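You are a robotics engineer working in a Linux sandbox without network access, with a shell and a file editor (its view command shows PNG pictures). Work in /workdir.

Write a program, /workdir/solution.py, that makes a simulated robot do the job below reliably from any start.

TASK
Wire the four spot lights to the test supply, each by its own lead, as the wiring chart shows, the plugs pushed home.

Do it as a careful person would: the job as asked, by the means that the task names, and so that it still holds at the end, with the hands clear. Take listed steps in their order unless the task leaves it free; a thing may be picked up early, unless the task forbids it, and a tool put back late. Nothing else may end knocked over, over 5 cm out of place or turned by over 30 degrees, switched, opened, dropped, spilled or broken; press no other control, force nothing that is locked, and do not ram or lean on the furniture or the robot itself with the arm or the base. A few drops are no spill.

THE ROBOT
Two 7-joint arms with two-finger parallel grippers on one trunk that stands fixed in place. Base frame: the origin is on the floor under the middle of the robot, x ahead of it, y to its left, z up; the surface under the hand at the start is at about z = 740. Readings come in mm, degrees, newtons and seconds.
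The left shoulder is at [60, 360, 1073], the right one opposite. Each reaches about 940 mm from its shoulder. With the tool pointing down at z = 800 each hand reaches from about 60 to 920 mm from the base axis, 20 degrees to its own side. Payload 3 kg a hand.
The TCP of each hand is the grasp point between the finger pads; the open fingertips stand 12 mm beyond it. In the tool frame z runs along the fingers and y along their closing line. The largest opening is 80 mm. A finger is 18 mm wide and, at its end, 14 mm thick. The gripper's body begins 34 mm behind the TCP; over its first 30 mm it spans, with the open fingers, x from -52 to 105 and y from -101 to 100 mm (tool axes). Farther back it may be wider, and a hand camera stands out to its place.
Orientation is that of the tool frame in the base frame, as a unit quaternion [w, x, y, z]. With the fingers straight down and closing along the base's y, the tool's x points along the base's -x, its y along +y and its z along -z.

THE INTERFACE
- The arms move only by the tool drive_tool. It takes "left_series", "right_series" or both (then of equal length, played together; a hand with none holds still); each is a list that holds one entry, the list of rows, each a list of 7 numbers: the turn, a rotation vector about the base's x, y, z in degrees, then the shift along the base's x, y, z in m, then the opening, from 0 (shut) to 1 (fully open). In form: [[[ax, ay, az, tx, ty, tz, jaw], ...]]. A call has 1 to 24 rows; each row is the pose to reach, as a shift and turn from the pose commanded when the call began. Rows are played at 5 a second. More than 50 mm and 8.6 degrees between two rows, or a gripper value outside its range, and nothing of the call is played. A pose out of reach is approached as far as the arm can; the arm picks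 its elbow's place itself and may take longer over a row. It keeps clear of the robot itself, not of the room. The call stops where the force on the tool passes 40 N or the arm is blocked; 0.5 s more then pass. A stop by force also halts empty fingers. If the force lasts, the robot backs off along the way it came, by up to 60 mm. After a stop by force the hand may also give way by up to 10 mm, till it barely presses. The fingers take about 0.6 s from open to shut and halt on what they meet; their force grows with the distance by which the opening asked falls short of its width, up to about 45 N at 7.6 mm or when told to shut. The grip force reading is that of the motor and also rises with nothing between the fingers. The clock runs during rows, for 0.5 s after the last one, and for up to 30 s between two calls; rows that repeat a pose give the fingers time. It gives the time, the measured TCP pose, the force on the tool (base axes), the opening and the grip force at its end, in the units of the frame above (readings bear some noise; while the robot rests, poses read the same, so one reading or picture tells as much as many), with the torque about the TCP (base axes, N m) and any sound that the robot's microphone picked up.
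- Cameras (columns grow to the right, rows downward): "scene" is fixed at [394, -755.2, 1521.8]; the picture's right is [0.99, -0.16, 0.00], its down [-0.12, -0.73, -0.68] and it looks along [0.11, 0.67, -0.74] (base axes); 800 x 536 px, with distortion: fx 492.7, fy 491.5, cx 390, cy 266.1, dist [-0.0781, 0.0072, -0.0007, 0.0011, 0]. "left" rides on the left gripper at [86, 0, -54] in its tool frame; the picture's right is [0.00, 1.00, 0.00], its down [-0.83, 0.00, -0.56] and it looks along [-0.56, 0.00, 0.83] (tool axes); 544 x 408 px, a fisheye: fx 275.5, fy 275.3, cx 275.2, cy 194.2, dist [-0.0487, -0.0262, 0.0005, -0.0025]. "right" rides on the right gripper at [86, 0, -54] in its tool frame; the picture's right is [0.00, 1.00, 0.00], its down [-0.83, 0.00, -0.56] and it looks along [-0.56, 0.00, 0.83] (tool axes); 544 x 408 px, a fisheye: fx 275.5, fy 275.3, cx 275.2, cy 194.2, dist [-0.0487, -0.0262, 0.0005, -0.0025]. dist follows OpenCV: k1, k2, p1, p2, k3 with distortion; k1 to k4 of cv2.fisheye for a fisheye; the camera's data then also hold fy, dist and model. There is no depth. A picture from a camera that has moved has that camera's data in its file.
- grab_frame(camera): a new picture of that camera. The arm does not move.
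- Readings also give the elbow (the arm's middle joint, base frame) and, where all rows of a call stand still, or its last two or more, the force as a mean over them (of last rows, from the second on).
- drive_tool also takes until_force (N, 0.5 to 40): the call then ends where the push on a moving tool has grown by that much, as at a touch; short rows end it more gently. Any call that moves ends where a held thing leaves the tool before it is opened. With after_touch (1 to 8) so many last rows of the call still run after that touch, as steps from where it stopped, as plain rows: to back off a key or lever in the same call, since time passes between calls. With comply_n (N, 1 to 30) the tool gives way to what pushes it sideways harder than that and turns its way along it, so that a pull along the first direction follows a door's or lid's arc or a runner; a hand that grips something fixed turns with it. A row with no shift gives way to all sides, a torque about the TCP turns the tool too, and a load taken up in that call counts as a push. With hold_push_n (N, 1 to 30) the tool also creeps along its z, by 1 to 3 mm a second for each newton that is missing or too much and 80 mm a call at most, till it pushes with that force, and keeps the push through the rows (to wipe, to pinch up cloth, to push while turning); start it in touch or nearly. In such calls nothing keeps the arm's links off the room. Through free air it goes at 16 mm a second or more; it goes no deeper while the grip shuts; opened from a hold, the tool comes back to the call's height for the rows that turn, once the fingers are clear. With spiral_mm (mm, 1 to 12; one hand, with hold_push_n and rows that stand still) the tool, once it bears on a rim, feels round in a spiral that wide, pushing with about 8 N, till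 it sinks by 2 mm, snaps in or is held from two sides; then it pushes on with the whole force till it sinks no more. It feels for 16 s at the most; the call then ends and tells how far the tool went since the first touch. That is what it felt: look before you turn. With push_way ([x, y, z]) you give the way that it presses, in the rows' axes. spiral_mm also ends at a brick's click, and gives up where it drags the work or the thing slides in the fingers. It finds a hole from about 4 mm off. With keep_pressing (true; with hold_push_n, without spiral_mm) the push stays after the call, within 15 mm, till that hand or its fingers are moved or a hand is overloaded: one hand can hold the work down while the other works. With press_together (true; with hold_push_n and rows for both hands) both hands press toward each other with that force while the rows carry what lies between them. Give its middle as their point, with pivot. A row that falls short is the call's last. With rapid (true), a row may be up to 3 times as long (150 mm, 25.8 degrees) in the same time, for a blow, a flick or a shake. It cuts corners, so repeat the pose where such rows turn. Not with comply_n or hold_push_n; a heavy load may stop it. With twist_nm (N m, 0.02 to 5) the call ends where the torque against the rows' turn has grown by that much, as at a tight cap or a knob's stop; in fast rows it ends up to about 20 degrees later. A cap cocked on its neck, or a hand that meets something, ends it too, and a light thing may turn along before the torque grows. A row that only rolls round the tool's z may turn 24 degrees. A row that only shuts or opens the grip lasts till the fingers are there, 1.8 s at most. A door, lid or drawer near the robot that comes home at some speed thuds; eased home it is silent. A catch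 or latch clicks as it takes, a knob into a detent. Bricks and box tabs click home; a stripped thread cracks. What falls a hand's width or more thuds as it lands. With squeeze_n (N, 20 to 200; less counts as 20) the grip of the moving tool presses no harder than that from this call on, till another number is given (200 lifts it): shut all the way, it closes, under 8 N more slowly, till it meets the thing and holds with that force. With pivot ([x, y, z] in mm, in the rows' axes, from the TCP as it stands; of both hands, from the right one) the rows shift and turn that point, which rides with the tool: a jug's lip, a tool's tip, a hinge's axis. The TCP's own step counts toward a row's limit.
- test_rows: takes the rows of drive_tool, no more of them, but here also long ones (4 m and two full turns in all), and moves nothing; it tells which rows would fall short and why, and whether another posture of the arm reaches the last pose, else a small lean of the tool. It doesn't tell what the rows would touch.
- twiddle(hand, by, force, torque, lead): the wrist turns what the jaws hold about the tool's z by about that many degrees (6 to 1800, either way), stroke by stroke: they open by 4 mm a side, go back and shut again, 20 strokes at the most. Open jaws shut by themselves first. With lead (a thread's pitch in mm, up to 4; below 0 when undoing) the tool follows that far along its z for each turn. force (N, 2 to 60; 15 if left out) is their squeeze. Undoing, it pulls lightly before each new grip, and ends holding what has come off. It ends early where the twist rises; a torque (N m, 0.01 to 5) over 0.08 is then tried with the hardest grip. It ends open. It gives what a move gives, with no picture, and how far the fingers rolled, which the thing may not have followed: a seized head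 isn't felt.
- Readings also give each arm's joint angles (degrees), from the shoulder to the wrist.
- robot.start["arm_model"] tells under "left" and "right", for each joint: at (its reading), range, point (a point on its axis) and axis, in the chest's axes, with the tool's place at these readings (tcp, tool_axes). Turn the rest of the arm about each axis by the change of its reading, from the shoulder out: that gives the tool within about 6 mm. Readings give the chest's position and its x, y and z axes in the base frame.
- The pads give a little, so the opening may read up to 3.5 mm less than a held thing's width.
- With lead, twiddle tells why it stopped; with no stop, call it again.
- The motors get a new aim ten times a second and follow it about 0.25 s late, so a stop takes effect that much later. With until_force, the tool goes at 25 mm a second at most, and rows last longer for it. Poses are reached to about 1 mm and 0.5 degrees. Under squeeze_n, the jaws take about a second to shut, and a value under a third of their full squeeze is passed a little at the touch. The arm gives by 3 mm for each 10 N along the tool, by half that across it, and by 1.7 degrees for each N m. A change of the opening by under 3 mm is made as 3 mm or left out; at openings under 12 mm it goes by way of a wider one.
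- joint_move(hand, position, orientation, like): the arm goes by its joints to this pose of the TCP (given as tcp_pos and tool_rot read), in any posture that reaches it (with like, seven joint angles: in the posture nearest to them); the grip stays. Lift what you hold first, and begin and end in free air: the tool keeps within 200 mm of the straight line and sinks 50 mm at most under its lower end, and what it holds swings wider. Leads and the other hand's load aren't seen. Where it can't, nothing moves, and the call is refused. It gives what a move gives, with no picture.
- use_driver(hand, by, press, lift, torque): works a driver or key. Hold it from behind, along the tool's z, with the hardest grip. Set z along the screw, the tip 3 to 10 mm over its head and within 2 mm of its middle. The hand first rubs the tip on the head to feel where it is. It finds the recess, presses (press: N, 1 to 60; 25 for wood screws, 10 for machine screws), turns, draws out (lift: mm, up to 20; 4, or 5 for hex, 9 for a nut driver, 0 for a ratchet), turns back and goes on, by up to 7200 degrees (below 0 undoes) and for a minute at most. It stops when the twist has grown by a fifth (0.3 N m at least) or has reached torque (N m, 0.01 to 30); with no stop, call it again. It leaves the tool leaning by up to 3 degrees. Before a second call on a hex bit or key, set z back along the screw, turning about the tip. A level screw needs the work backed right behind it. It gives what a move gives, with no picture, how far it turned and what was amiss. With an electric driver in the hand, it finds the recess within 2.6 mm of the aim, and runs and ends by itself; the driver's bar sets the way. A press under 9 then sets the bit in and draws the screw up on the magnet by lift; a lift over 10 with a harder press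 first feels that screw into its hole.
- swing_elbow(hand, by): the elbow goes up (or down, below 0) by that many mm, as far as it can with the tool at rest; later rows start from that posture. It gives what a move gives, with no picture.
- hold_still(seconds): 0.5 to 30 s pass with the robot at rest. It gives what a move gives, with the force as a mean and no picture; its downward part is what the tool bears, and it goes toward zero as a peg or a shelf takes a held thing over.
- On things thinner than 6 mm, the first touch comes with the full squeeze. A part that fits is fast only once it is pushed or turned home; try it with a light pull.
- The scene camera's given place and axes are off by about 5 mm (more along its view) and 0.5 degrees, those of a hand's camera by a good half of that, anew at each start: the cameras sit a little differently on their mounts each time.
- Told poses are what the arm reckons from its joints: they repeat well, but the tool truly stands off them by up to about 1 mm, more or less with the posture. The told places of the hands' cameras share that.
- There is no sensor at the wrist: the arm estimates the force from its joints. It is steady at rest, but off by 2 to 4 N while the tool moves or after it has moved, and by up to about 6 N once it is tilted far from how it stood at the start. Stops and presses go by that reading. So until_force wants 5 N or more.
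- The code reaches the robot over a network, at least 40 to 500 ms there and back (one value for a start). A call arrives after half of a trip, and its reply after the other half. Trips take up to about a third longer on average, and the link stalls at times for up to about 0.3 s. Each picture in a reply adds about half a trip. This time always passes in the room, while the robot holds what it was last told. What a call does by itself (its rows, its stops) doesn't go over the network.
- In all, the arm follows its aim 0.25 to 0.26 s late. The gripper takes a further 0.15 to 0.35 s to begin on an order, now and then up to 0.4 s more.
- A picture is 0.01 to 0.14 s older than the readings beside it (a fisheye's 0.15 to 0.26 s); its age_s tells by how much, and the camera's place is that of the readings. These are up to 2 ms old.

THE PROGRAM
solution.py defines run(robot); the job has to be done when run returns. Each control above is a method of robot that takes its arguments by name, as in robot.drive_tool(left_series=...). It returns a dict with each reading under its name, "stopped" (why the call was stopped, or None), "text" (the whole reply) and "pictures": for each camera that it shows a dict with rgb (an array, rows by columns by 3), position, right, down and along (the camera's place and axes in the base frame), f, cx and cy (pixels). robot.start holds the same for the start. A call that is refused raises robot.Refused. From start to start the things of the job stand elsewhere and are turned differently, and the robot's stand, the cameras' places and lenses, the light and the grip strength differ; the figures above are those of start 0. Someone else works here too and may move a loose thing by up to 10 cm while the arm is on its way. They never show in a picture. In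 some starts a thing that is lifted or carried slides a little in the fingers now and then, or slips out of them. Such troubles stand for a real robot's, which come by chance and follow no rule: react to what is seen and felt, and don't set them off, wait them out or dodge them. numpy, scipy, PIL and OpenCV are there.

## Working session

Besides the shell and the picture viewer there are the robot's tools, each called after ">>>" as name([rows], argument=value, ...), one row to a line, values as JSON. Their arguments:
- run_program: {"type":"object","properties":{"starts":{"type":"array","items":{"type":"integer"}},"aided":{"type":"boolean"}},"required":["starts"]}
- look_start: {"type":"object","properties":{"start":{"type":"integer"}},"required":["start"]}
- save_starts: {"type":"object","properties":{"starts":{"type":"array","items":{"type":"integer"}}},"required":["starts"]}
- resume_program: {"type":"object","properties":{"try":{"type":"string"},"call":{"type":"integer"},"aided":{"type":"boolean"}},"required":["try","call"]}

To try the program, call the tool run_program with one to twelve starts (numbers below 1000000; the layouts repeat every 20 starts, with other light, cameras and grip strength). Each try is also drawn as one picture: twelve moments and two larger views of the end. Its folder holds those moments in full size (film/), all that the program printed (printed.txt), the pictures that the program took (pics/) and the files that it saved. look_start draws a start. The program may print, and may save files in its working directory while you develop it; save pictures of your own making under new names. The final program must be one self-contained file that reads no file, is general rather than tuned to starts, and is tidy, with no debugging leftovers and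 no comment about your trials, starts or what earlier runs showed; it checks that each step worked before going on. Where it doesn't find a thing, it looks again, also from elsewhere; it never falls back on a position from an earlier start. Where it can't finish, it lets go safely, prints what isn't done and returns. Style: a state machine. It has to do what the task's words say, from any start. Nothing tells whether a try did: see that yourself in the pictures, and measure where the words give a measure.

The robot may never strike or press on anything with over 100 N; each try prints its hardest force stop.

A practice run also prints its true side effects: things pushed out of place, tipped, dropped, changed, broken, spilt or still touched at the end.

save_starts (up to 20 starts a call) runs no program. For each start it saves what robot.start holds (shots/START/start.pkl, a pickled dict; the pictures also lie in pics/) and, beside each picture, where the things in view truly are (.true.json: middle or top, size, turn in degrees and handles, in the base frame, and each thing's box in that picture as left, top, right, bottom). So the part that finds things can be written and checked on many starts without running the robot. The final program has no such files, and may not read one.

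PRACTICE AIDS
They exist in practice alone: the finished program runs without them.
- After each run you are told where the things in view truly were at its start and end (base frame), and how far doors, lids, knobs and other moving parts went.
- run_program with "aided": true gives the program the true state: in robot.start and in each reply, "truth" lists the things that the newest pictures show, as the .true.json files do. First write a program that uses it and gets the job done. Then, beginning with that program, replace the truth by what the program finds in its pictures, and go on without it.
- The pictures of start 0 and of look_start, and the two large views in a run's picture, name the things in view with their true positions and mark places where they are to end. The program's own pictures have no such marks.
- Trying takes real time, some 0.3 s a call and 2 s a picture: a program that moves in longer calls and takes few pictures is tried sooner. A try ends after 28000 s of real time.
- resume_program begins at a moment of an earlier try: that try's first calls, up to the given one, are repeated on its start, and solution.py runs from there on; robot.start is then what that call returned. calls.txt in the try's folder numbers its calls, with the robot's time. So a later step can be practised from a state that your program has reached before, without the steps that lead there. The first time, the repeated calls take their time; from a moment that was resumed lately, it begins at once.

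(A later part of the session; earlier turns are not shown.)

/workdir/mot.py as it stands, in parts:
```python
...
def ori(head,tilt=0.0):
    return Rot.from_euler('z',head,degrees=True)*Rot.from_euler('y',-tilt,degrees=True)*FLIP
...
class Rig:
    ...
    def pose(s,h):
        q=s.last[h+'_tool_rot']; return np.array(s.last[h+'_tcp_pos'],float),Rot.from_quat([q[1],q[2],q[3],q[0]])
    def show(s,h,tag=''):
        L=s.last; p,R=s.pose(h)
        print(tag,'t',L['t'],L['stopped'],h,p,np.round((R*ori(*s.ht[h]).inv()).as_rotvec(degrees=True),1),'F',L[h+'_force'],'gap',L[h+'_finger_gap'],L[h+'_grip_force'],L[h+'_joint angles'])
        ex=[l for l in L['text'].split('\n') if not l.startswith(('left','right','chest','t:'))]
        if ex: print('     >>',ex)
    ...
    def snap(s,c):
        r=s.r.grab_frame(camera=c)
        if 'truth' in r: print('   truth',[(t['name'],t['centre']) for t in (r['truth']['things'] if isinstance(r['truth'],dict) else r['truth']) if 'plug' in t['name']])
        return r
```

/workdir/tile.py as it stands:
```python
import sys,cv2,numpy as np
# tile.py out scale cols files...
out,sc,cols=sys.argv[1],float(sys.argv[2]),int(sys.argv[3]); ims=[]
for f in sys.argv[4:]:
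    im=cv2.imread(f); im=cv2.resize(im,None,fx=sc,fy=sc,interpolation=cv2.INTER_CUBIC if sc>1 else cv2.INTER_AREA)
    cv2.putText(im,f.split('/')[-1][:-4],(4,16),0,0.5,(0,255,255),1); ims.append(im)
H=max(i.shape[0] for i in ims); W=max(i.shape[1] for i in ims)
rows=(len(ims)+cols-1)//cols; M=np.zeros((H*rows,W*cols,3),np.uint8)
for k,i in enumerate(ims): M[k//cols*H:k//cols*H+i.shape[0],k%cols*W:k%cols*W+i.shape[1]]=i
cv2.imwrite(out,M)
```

```bash
cd /workdir; P=runs/003_start0; grep -v "stops so far: 1, the hardest at 40 N'\]" $P/printed.txt | sed -E "s/\('(red|blue|yellow) plug', \[[^]]*\]\), //g" | cut -c1-420 | head -70; ls $P/pics | grep png | tr '\n' ' '
```

```text
go12 1.7s t 3.1 None left [450.4  99.7 949.9] [ 0.1  0.1 -0.2] F [-0.3, -0.9, 1.4] gap 80.1 0.1 [36.4, 6.3, 3.3, 128.0, -19.0, 65.8, -32.5]
go4 0.9s t 4.7 None left [490.1 106.3 836.6] [-0.1 -0.1  0.3] F [-1.4, 0.9, 1.5] gap 30.1 0.0 [34.3, 22.7, 1.3, 124.1, -23.4, 53.0, -29.8]
   truth [('green plug', [490.0, 110.0, 747.0]), ('green plug', [541.0, -345.0, 747.0])]
go2 0.7s t 6.2 None left [491.2 104.7 776.4] [ 0.  -0.  -0.2] F [-0.5, 0.6, 1.9] gap 30.1 0.0 [36.3, 30.9, -1.2, 122.2, -24.5, 46.9, -28.0]
   truth [('green plug', [490.0, 110.0, 747.0]), ('green plug', [541.0, -345.0, 747.0])]
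go2 0.6s t 7.8 None left [489.7 105.8 757. ] [-0.1 -0.  -0.2] F [0.2, 0.2, 1.4] gap 30.1 0.1 [36.4, 33.4, -1.4, 121.8, -25.2, 44.9, -27.0]
   truth [('green plug', [490.0, 110.0, 747.0]), ('green plug', [541.0, -345.0, 747.0])]
rel 0.9s t 9.6 None left [489.7 105.8 756.6] [-0.  -0.   0.3] F [0.5, 0.5, 1.4] gap 13.3 45.2 [36.3, 33.5, -1.4, 121.7, -24.9, 45.0, -26.8]
   truth [('green plug', [489.0, 109.0, 748.0]), ('green plug', [541.0, -345.0, 747.0])]
rel 2.2s t 11.2 None left [489.5 105.8 796. ] [-0.1  0.   0.3] F [-0.8, 0.8, 0.4] gap 12.9 44.9 [35.9, 28.0, -0.6, 123.2, -23.9, 48.8, -28.4]
   truth [('green plug', [489.0, 109.0, 787.0]), ('green plug', [541.0, -345.0, 747.0])]
go13 6.0s t 14.9 None left [579.3 -37.5 804.4] [ 0.2  0.  -0.4] F [-1.0, -0.2, 0.4] gap 13.3 44.8 [30.4, 37.5, 6.0, 110.7, -59.6, 20.4, -91.4]
   truth [('green plug', [583.0, -38.0, 796.0]), ('green plug', [546.0, -378.0, 747.0])]
go4 2.0s t 16.9 None left [642.5 -36.9 789.7] [-0.3  0.   0.2] F [-0.9, 1.6, 0.3] gap 13.3 44.9 [26.1, 45.7, 8.0, 99.2, -55.1, 22.0, -99.7]
   truth [('green plug', [646.0, -37.0, 780.0]), ('green plug', [549.0, -386.0, 747.0])]
   truth [('green plug', [646.0, -37.0, 780.0]), ('green plug', [549.0, -386.0, 747.0])]
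rel 1.6s t 19.5 stopped in row 5 (left hand): the force on the tool changed by as much as was asked; the commanded pose now lies on the row's line, as far along as the tool got left [647.5 -38.7 788.8] [-0.4  0.2  0. ] F [-1.3, 0.0, 0.1] gap 12.9 44.8 [25.7, 46.5, 8.4, 98.1, -54.5, 22.4, -100.8]
     >> ["stopped in row 5 (left hand): the force on the tool changed by as much as was asked; the commanded pose now lies on the row's line, as far along as the tool got"]
rel 3.7s t 22.9 stopped in row 5 (left hand): it sank and bears again, or is held from two sides; the commanded pose is now the measured one left [657.6 -38.9 790.1] [-1.6  4.  -0.1] F [-2.8, -1.1, 0.2] gap 12.9 45.5 [21.0, 48.3, 13.6, 95.5, -48.8, 25.1, -108.6]
     >> ['the left tool went since the first touch: [9.7, 0.0, 1.5]', 'heard: snap', 'stopped in row 5 (left hand): it sank and bears again, or is held from two sides; the commanded pose is now the measured one']
   truth [('green plug', [661.0, -40.0, 780.0]), ('green plug', [549.0, -386.0, 747.0])]
rel 1.3s t 24.9 None left [657.7 -38.9 790.1] [-1.5  4.   0. ] F [-0.9, 0.0, 1.4] gap 28.0 0.1 [21.0, 48.3, 13.6, 95.5, -48.8, 25.2, -108.6]
rel 0.7s t 26.0 None left [637.5 -38.4 828.9] [-1.6  3.9 -0.1] F [-0.7, -0.5, 1.0] gap 28.0 0.0 [20.2, 41.4, 15.4, 101.6, -47.9, 26.3, -108.2]
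   truth [('green plug', [661.0, -40.0, 780.0]), ('green plug', [549.0, -386.0, 747.0])]
rel 0.5s t 27.6 None left [587.5 -38.9 849.5] [-1.6  3.9 -0.1] F [0.3, 0.2, 0.2] gap 28.0 0.0 [21.6, 33.6, 15.6, 111.4, -49.5, 24.9, -102.9]
   truth [('green plug', [661.0, -40.0, 780.0]), ('green plug', [549.0, -386.0, 747.0])]
   truth [('green plug', [661.0, -40.0, 780.0]), ('green plug', [549.0, -386.0, 747.0])]
go13 1.8s t 31.8 None left [450.5 250.2 999.5] [-0.4  0.1 -0.2] F [-0.1, 0.6, 0.8] gap 28.0 0.1 [7.7, -19.2, 7.9, 150.4, 4.0, 48.7, -77.6]
go14 1.7s t 35.4 None right [ 449.8 -344.5  950.4] [ 0.1 -0.2  0.3] F [1.3, -0.8, 1.3] gap 80.1 0.0 [9.5, -14.2, 0.3, 154.7, -35.6, 46.0, -61.8]
   truth [('green plug', [661.0, -40.0, 780.0]), ('green plug', [549.0, -386.0, 747.0])]
go4 0.9s t 37.4 None right [ 539.3 -340.9  836.3] [-0.1  0.2 -0.3] F [-0.5, -0.6, 0.1] gap 30.4 0.1 [7.4, 15.8, -0.9, 137.7, -46.4, 35.4, -50.7]
   truth [('green plug', [661.0, -40.0, 780.0]), ('green plug', [549.0, -386.0, 747.0])]
go2 0.7s t 38.9 None right [ 541.4 -340.7  776.2] [-0.1 -0.   0.2] F [-0.5, 0.0, 1.3] gap 30.4 0.0 [8.8, 25.4, -3.4, 134.6, -53.4, 29.9, -43.3]
   truth [('green plug', [661.0, -40.0, 780.0]), ('green plug', [549.0, -386.0, 747.0])]
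go2 0.8s t 40.5 None right [ 540.8 -340.6  757.3] [ 0.1 -0.2 -0.3] F [-2.6, -1.6, 2.0] gap 30.4 0.1 [9.4, 28.5, -4.2, 133.3, -55.1, 28.3, -40.6]
   truth [('green plug', [661.0, -40.0, 780.0]), ('green plug', [549.0, -386.0, 747.0])]
rel 1.7s t 42.3 None right [ 540.5 -340.5  757.1] [ 0.1 -0.2 -0.2] F [-2.6, -1.1, 0.7] gap 2.1 44.6 [9.3, 28.5, -4.2, 133.3, -55.1, 28.3, -40.6]
   truth [('green plug', [661.0, -40.0, 780.0]), ('green plug', [533.0, -386.0, 747.0])]
rel 1.6s t 43.9 None right [ 540.5 -340.4  796.9] [ 0.1 -0.1 -0.2] F [-0.1, -1.6, -0.4] gap 1.8 44.9 [8.1, 22.0, -2.3, 136.0, -51.0, 31.6, -45.5]
   truth [('green plug', [661.0, -40.0, 780.0]), ('green plug', [541.0, -380.0, 763.0])]
go11 3.9s t 47.2 None right [ 576.6 -247.9  804.7] [0.2 0.  0.2] F [-2.1, -1.9, 0.3] gap 1.8 44.8 [7.8, 27.2, -4.5, 127.8, -103.6, -0.5, -72.2]
   truth [('green plug', [661.0, -40.0, 780.0]), ('green plug', [617.0, -256.0, 772.0])]
go4 2.2s t 49.2 None right [ 641.4 -245.6  792.7] [-0.5 -0.1  0.2] F [-7.1, -1.0, 8.3] gap 1.8 45.1 [5.7, 34.2, -2.5, 120.6, -78.7, 0.5, -97.8]
   truth [('green plug', [661.0, -40.0, 780.0]), ('green plug', [662.0, -261.0, 762.0])]
   truth [('green plug', [661.0, -40.0, 780.0]), ('green plug', [662.0, -261.0, 762.0])]
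rel 2.6s t 51.4 stopped in row 3 (right hand): the force on the tool changed by as much as was asked; the commanded pose now lies on the row's line, as far along as the tool got right [ 644.2 -245.7  792.5] [-0.4 -0.1  0.3] F [0.5, -2.2, 1.1] gap 1.8 45.2 [5.1, 34.5, -1.9, 120.3, -77.8, 0.8, -98.9]
     >> ["stopped in row 3 (right hand): the force on the tool changed by as much as was asked; the commanded pose now lies on the row's line, as far along as the tool got"]
rel 10.7s t 58.3 stopped in row 5 (right hand): the force on the tool passed its limit at 40 N (the readings are from after the stop); the commanded pose is now the measured one right [ 661.4 -247.6  791.2] [-0.6 -0.2  0.1] F [-3.9, -2.6, 0.3] gap 1.8 45.2 [2.5, 36.1, 0.9, 118.0, -73.4, 2.5, -104.2]
     >> ['the right tool went since the first touch: [-0.1, -1.9, -1.4]', 'stops so far: 1, the hardest at 40 N', 'stopped in row 5 (right hand): the force on the tool passed its limit at 40 N (the readings are from after the stop); the commanded pose is now the measured one']
   truth [('green plug', [661.0, -40.0, 780.0]), ('green plug', [664.0, -277.0, 760.0])]
rel 2.0s t 60.3 None right [ 661.5 -247.4  792.3] [-0.6 -0.2  0.1] F [-1.3, -0.7, -0.8] gap 27.6 0.1 [2.4, 36.0, 1.1, 118.1, -73.2, 2.5, -104.4]
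rel 0.6s t 61.5 None right [ 642.1 -247.4  832.1] [-0.6 -0.3 -0. ] F [-1.4, -2.8, 0.5] gap 27.6 0.1 [-0.9, 28.1, 5.0, 125.1, -68.9, 4.4, -109.3]
   truth [('green plug', [661.0, -40.0, 780.0]), ('green plug', [658.0, -297.0, 755.0])]
rel 0.7s t 63.1 None right [ 591.3 -247.8  851.7] [-0.6 -0.3 -0. ] F [-1.9, -0.7, 0.0] gap 27.6 0.1 [1.9, 20.0, 1.9, 134.1, -75.8, 2.7, -101.5]
   truth [('green plug', [661.0, -40.0, 780.0]), ('green plug', [658.0, -297.0, 755.0])]
   truth [('green plug', [661.0, -40.0, 780.0]), ('green plug', [658.0, -297.0, 755.0])]
go13 2.5s t 67.2 None right [ 450.3 -344.5  999.8] [ 0.1 -0.1 -0.2] F [-0.6, -0.5, -1.8] gap 27.6 0.0 [-6.7, -22.2, 9.1, 153.0, 4.6, 49.0, -91.2]
   truth [('green plug', [661.0, -40.0, 780.0]), ('green plug', [658.0, -297.0, 755.0])]
000_left.png 000_right.png 000_scene.png 003_left.png 006_left.png 008_left.png 010_left.png 012_left.png 015_left.png 018_left.png 019_scene.png 023_scene.png 026_left.png 028_left.png 029_scene.png 033_right.png 035_right.png 037_right.png 040_right.png 042_right.png 044_right.png 047_right.png 049_right.png 050_scene.png 054_scene.png 057_right.png 059_right.png 060_scene.png 062_scene.png 
```

```bash
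cd /workdir; P=runs/003_start0/pics; python3 tile.py v/a.png 1.1 3 $P/003_left.png $P/006_left.png $P/008_left.png $P/010_left.png $P/012_left.png $P/015_left.png $P/018_left.png $P/026_left.png $P/028_left.png;  python3 tile.py v/b.png 1.0 2 $P/019_scene.png $P/029_scene.png $P/033_right.png $P/062_scene.png
```

```text
(no output)
```

View /workdir/v/a.png

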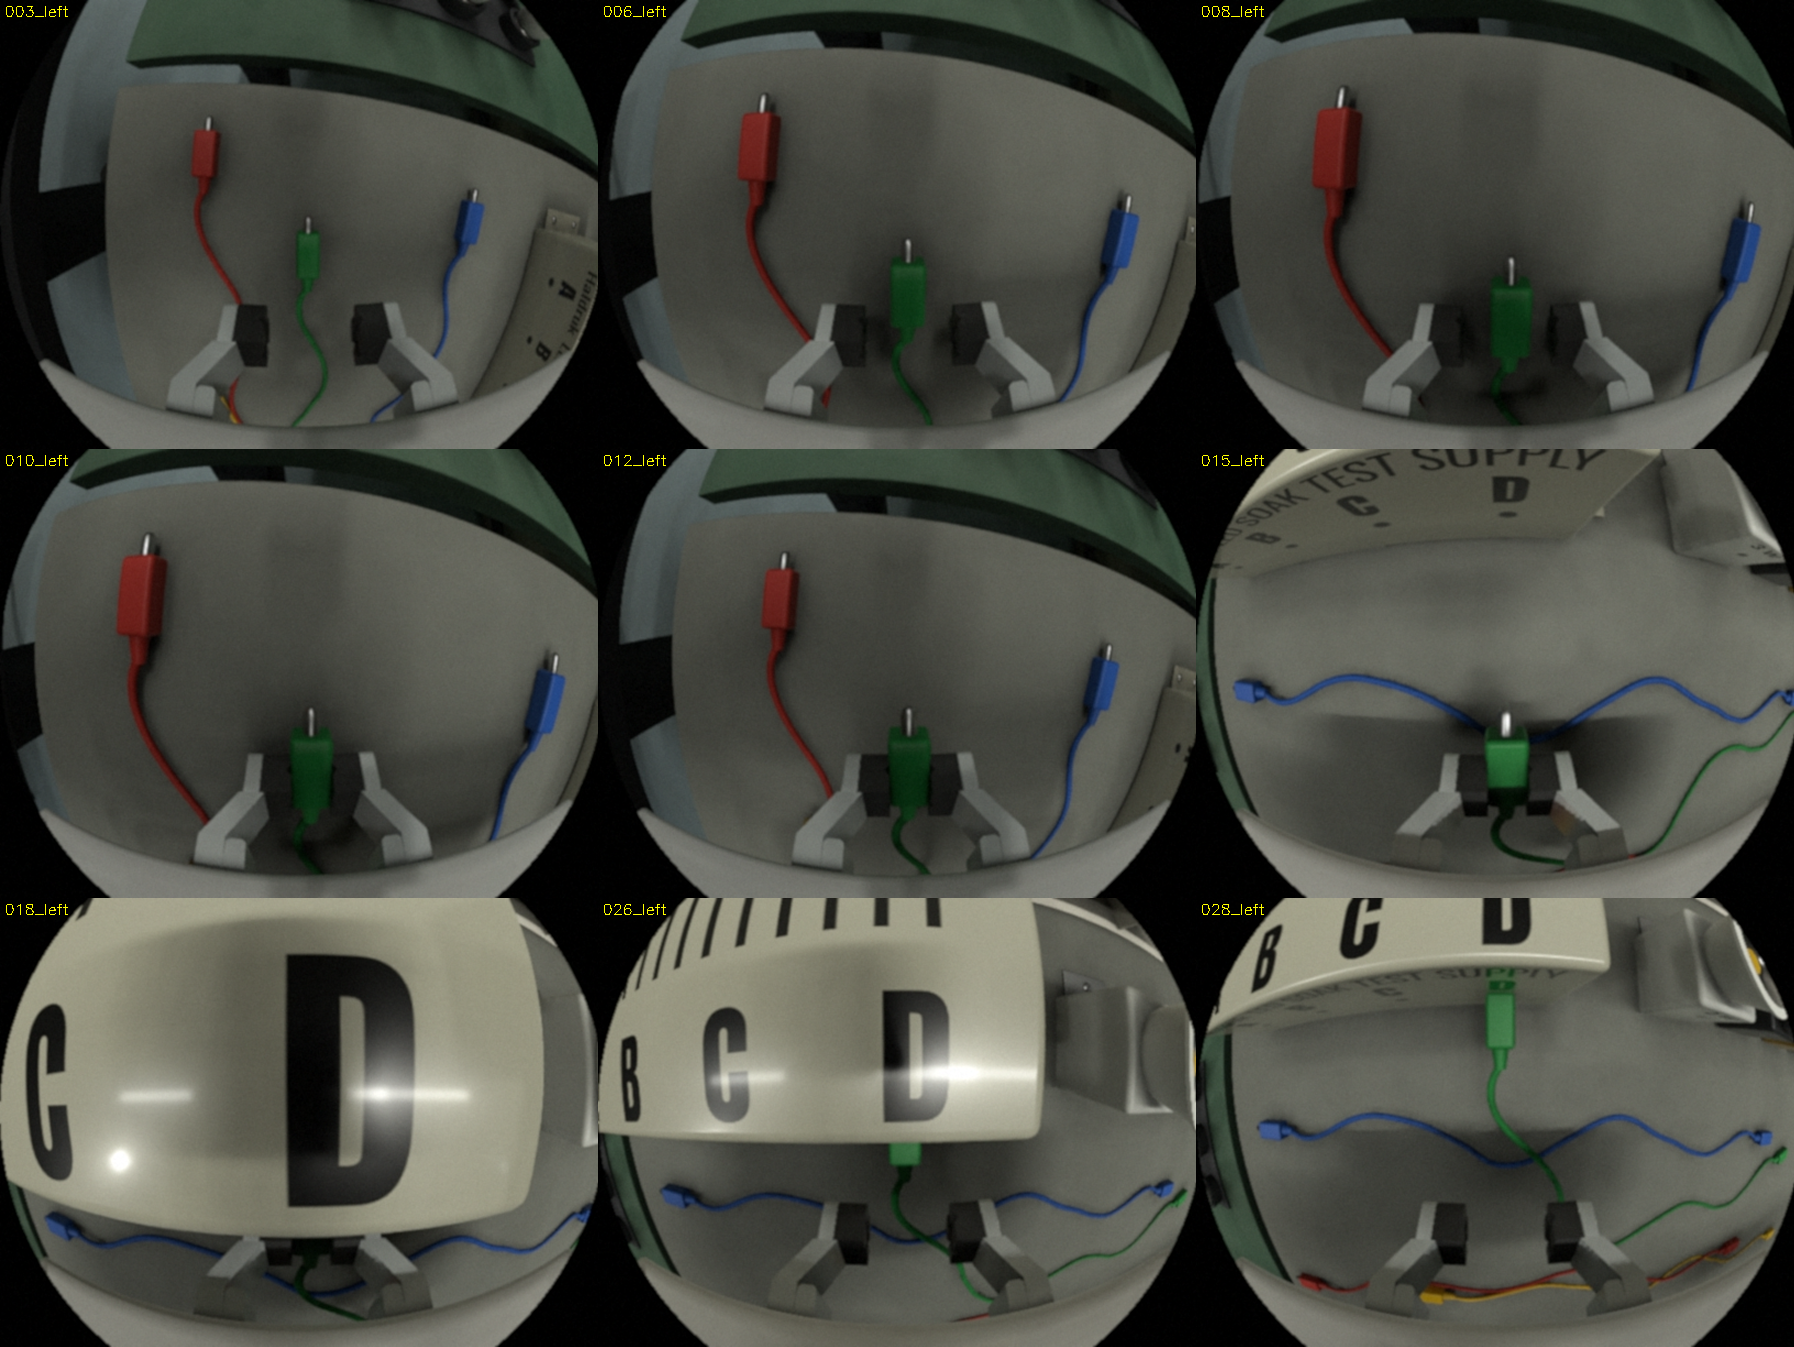

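View /workdir/v/b.png

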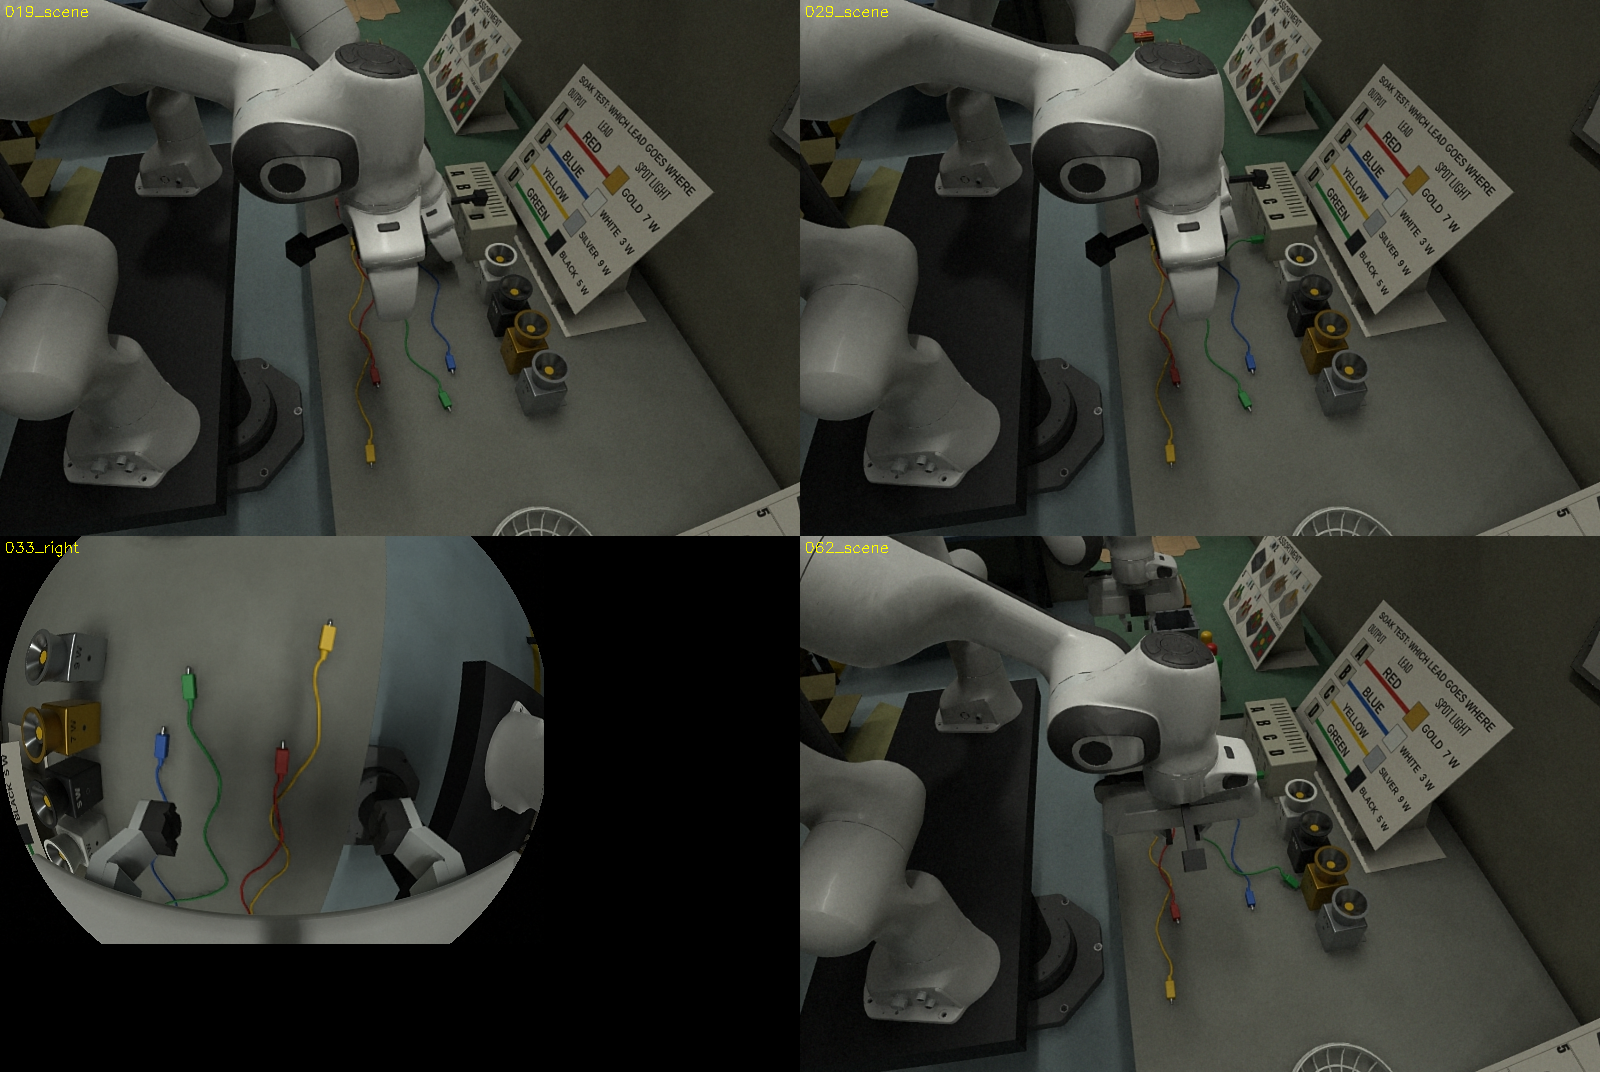

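```bash
cd /workdir; cat >> mot.py <<'EOF'
    def both(s,**tg):
        n=1; P={}
        for h,(p,head,tilt) in tg.items():
            p0,R0=s.pose(h); a=s.ht[h].copy(); b=np.array([head,tilt],float)
            n=max(n,int(np.ceil(np.linalg.norm(np.array(p)-p0)/40)),int(np.ceil(np.linalg.norm(b-a)/7.5))); P[h]=(p0,np.array(p,float),a,b)
        for i in range(0,n,20):
            A={}
            for h,(p0,p,a,b) in P.items():
                q0,R0=s.pose(h)
                A[h+'_series']=[[[*map(float,(ori(*(a+(b-a)*k/n))*R0.inv()).as_rotvec(degrees=True)),*map(float,(p0+(p-p0)*k/n-q0)/1000),float(s.jaw[h])] for k in range(i+1,min(n,i+20)+1)]]
            s.last=s.r.drive_tool(**A)
        for h in P: s.ht[h]=P[h][3]; s.show(h)
EOF
cat mot.py > solution.py; cat >> solution.py <<'EOF'
def run(robot):
    g=Rig(robot)
    g.both(left=([480,40,1020],180,-40),right=([480,-330,1020],-180,-40))
    g.snap('left'); g.snap('right')
    g.both(left=([480,40,920],180,-10),right=([480,-330,920],-180,-10))
    g.snap('left'); g.snap('right')
    g.both(left=([480,170,920],180,-10),right=([480,-200,920],-180,-10))
    g.snap('left'); g.snap('right')
EOF
```

```text
(no output)
```

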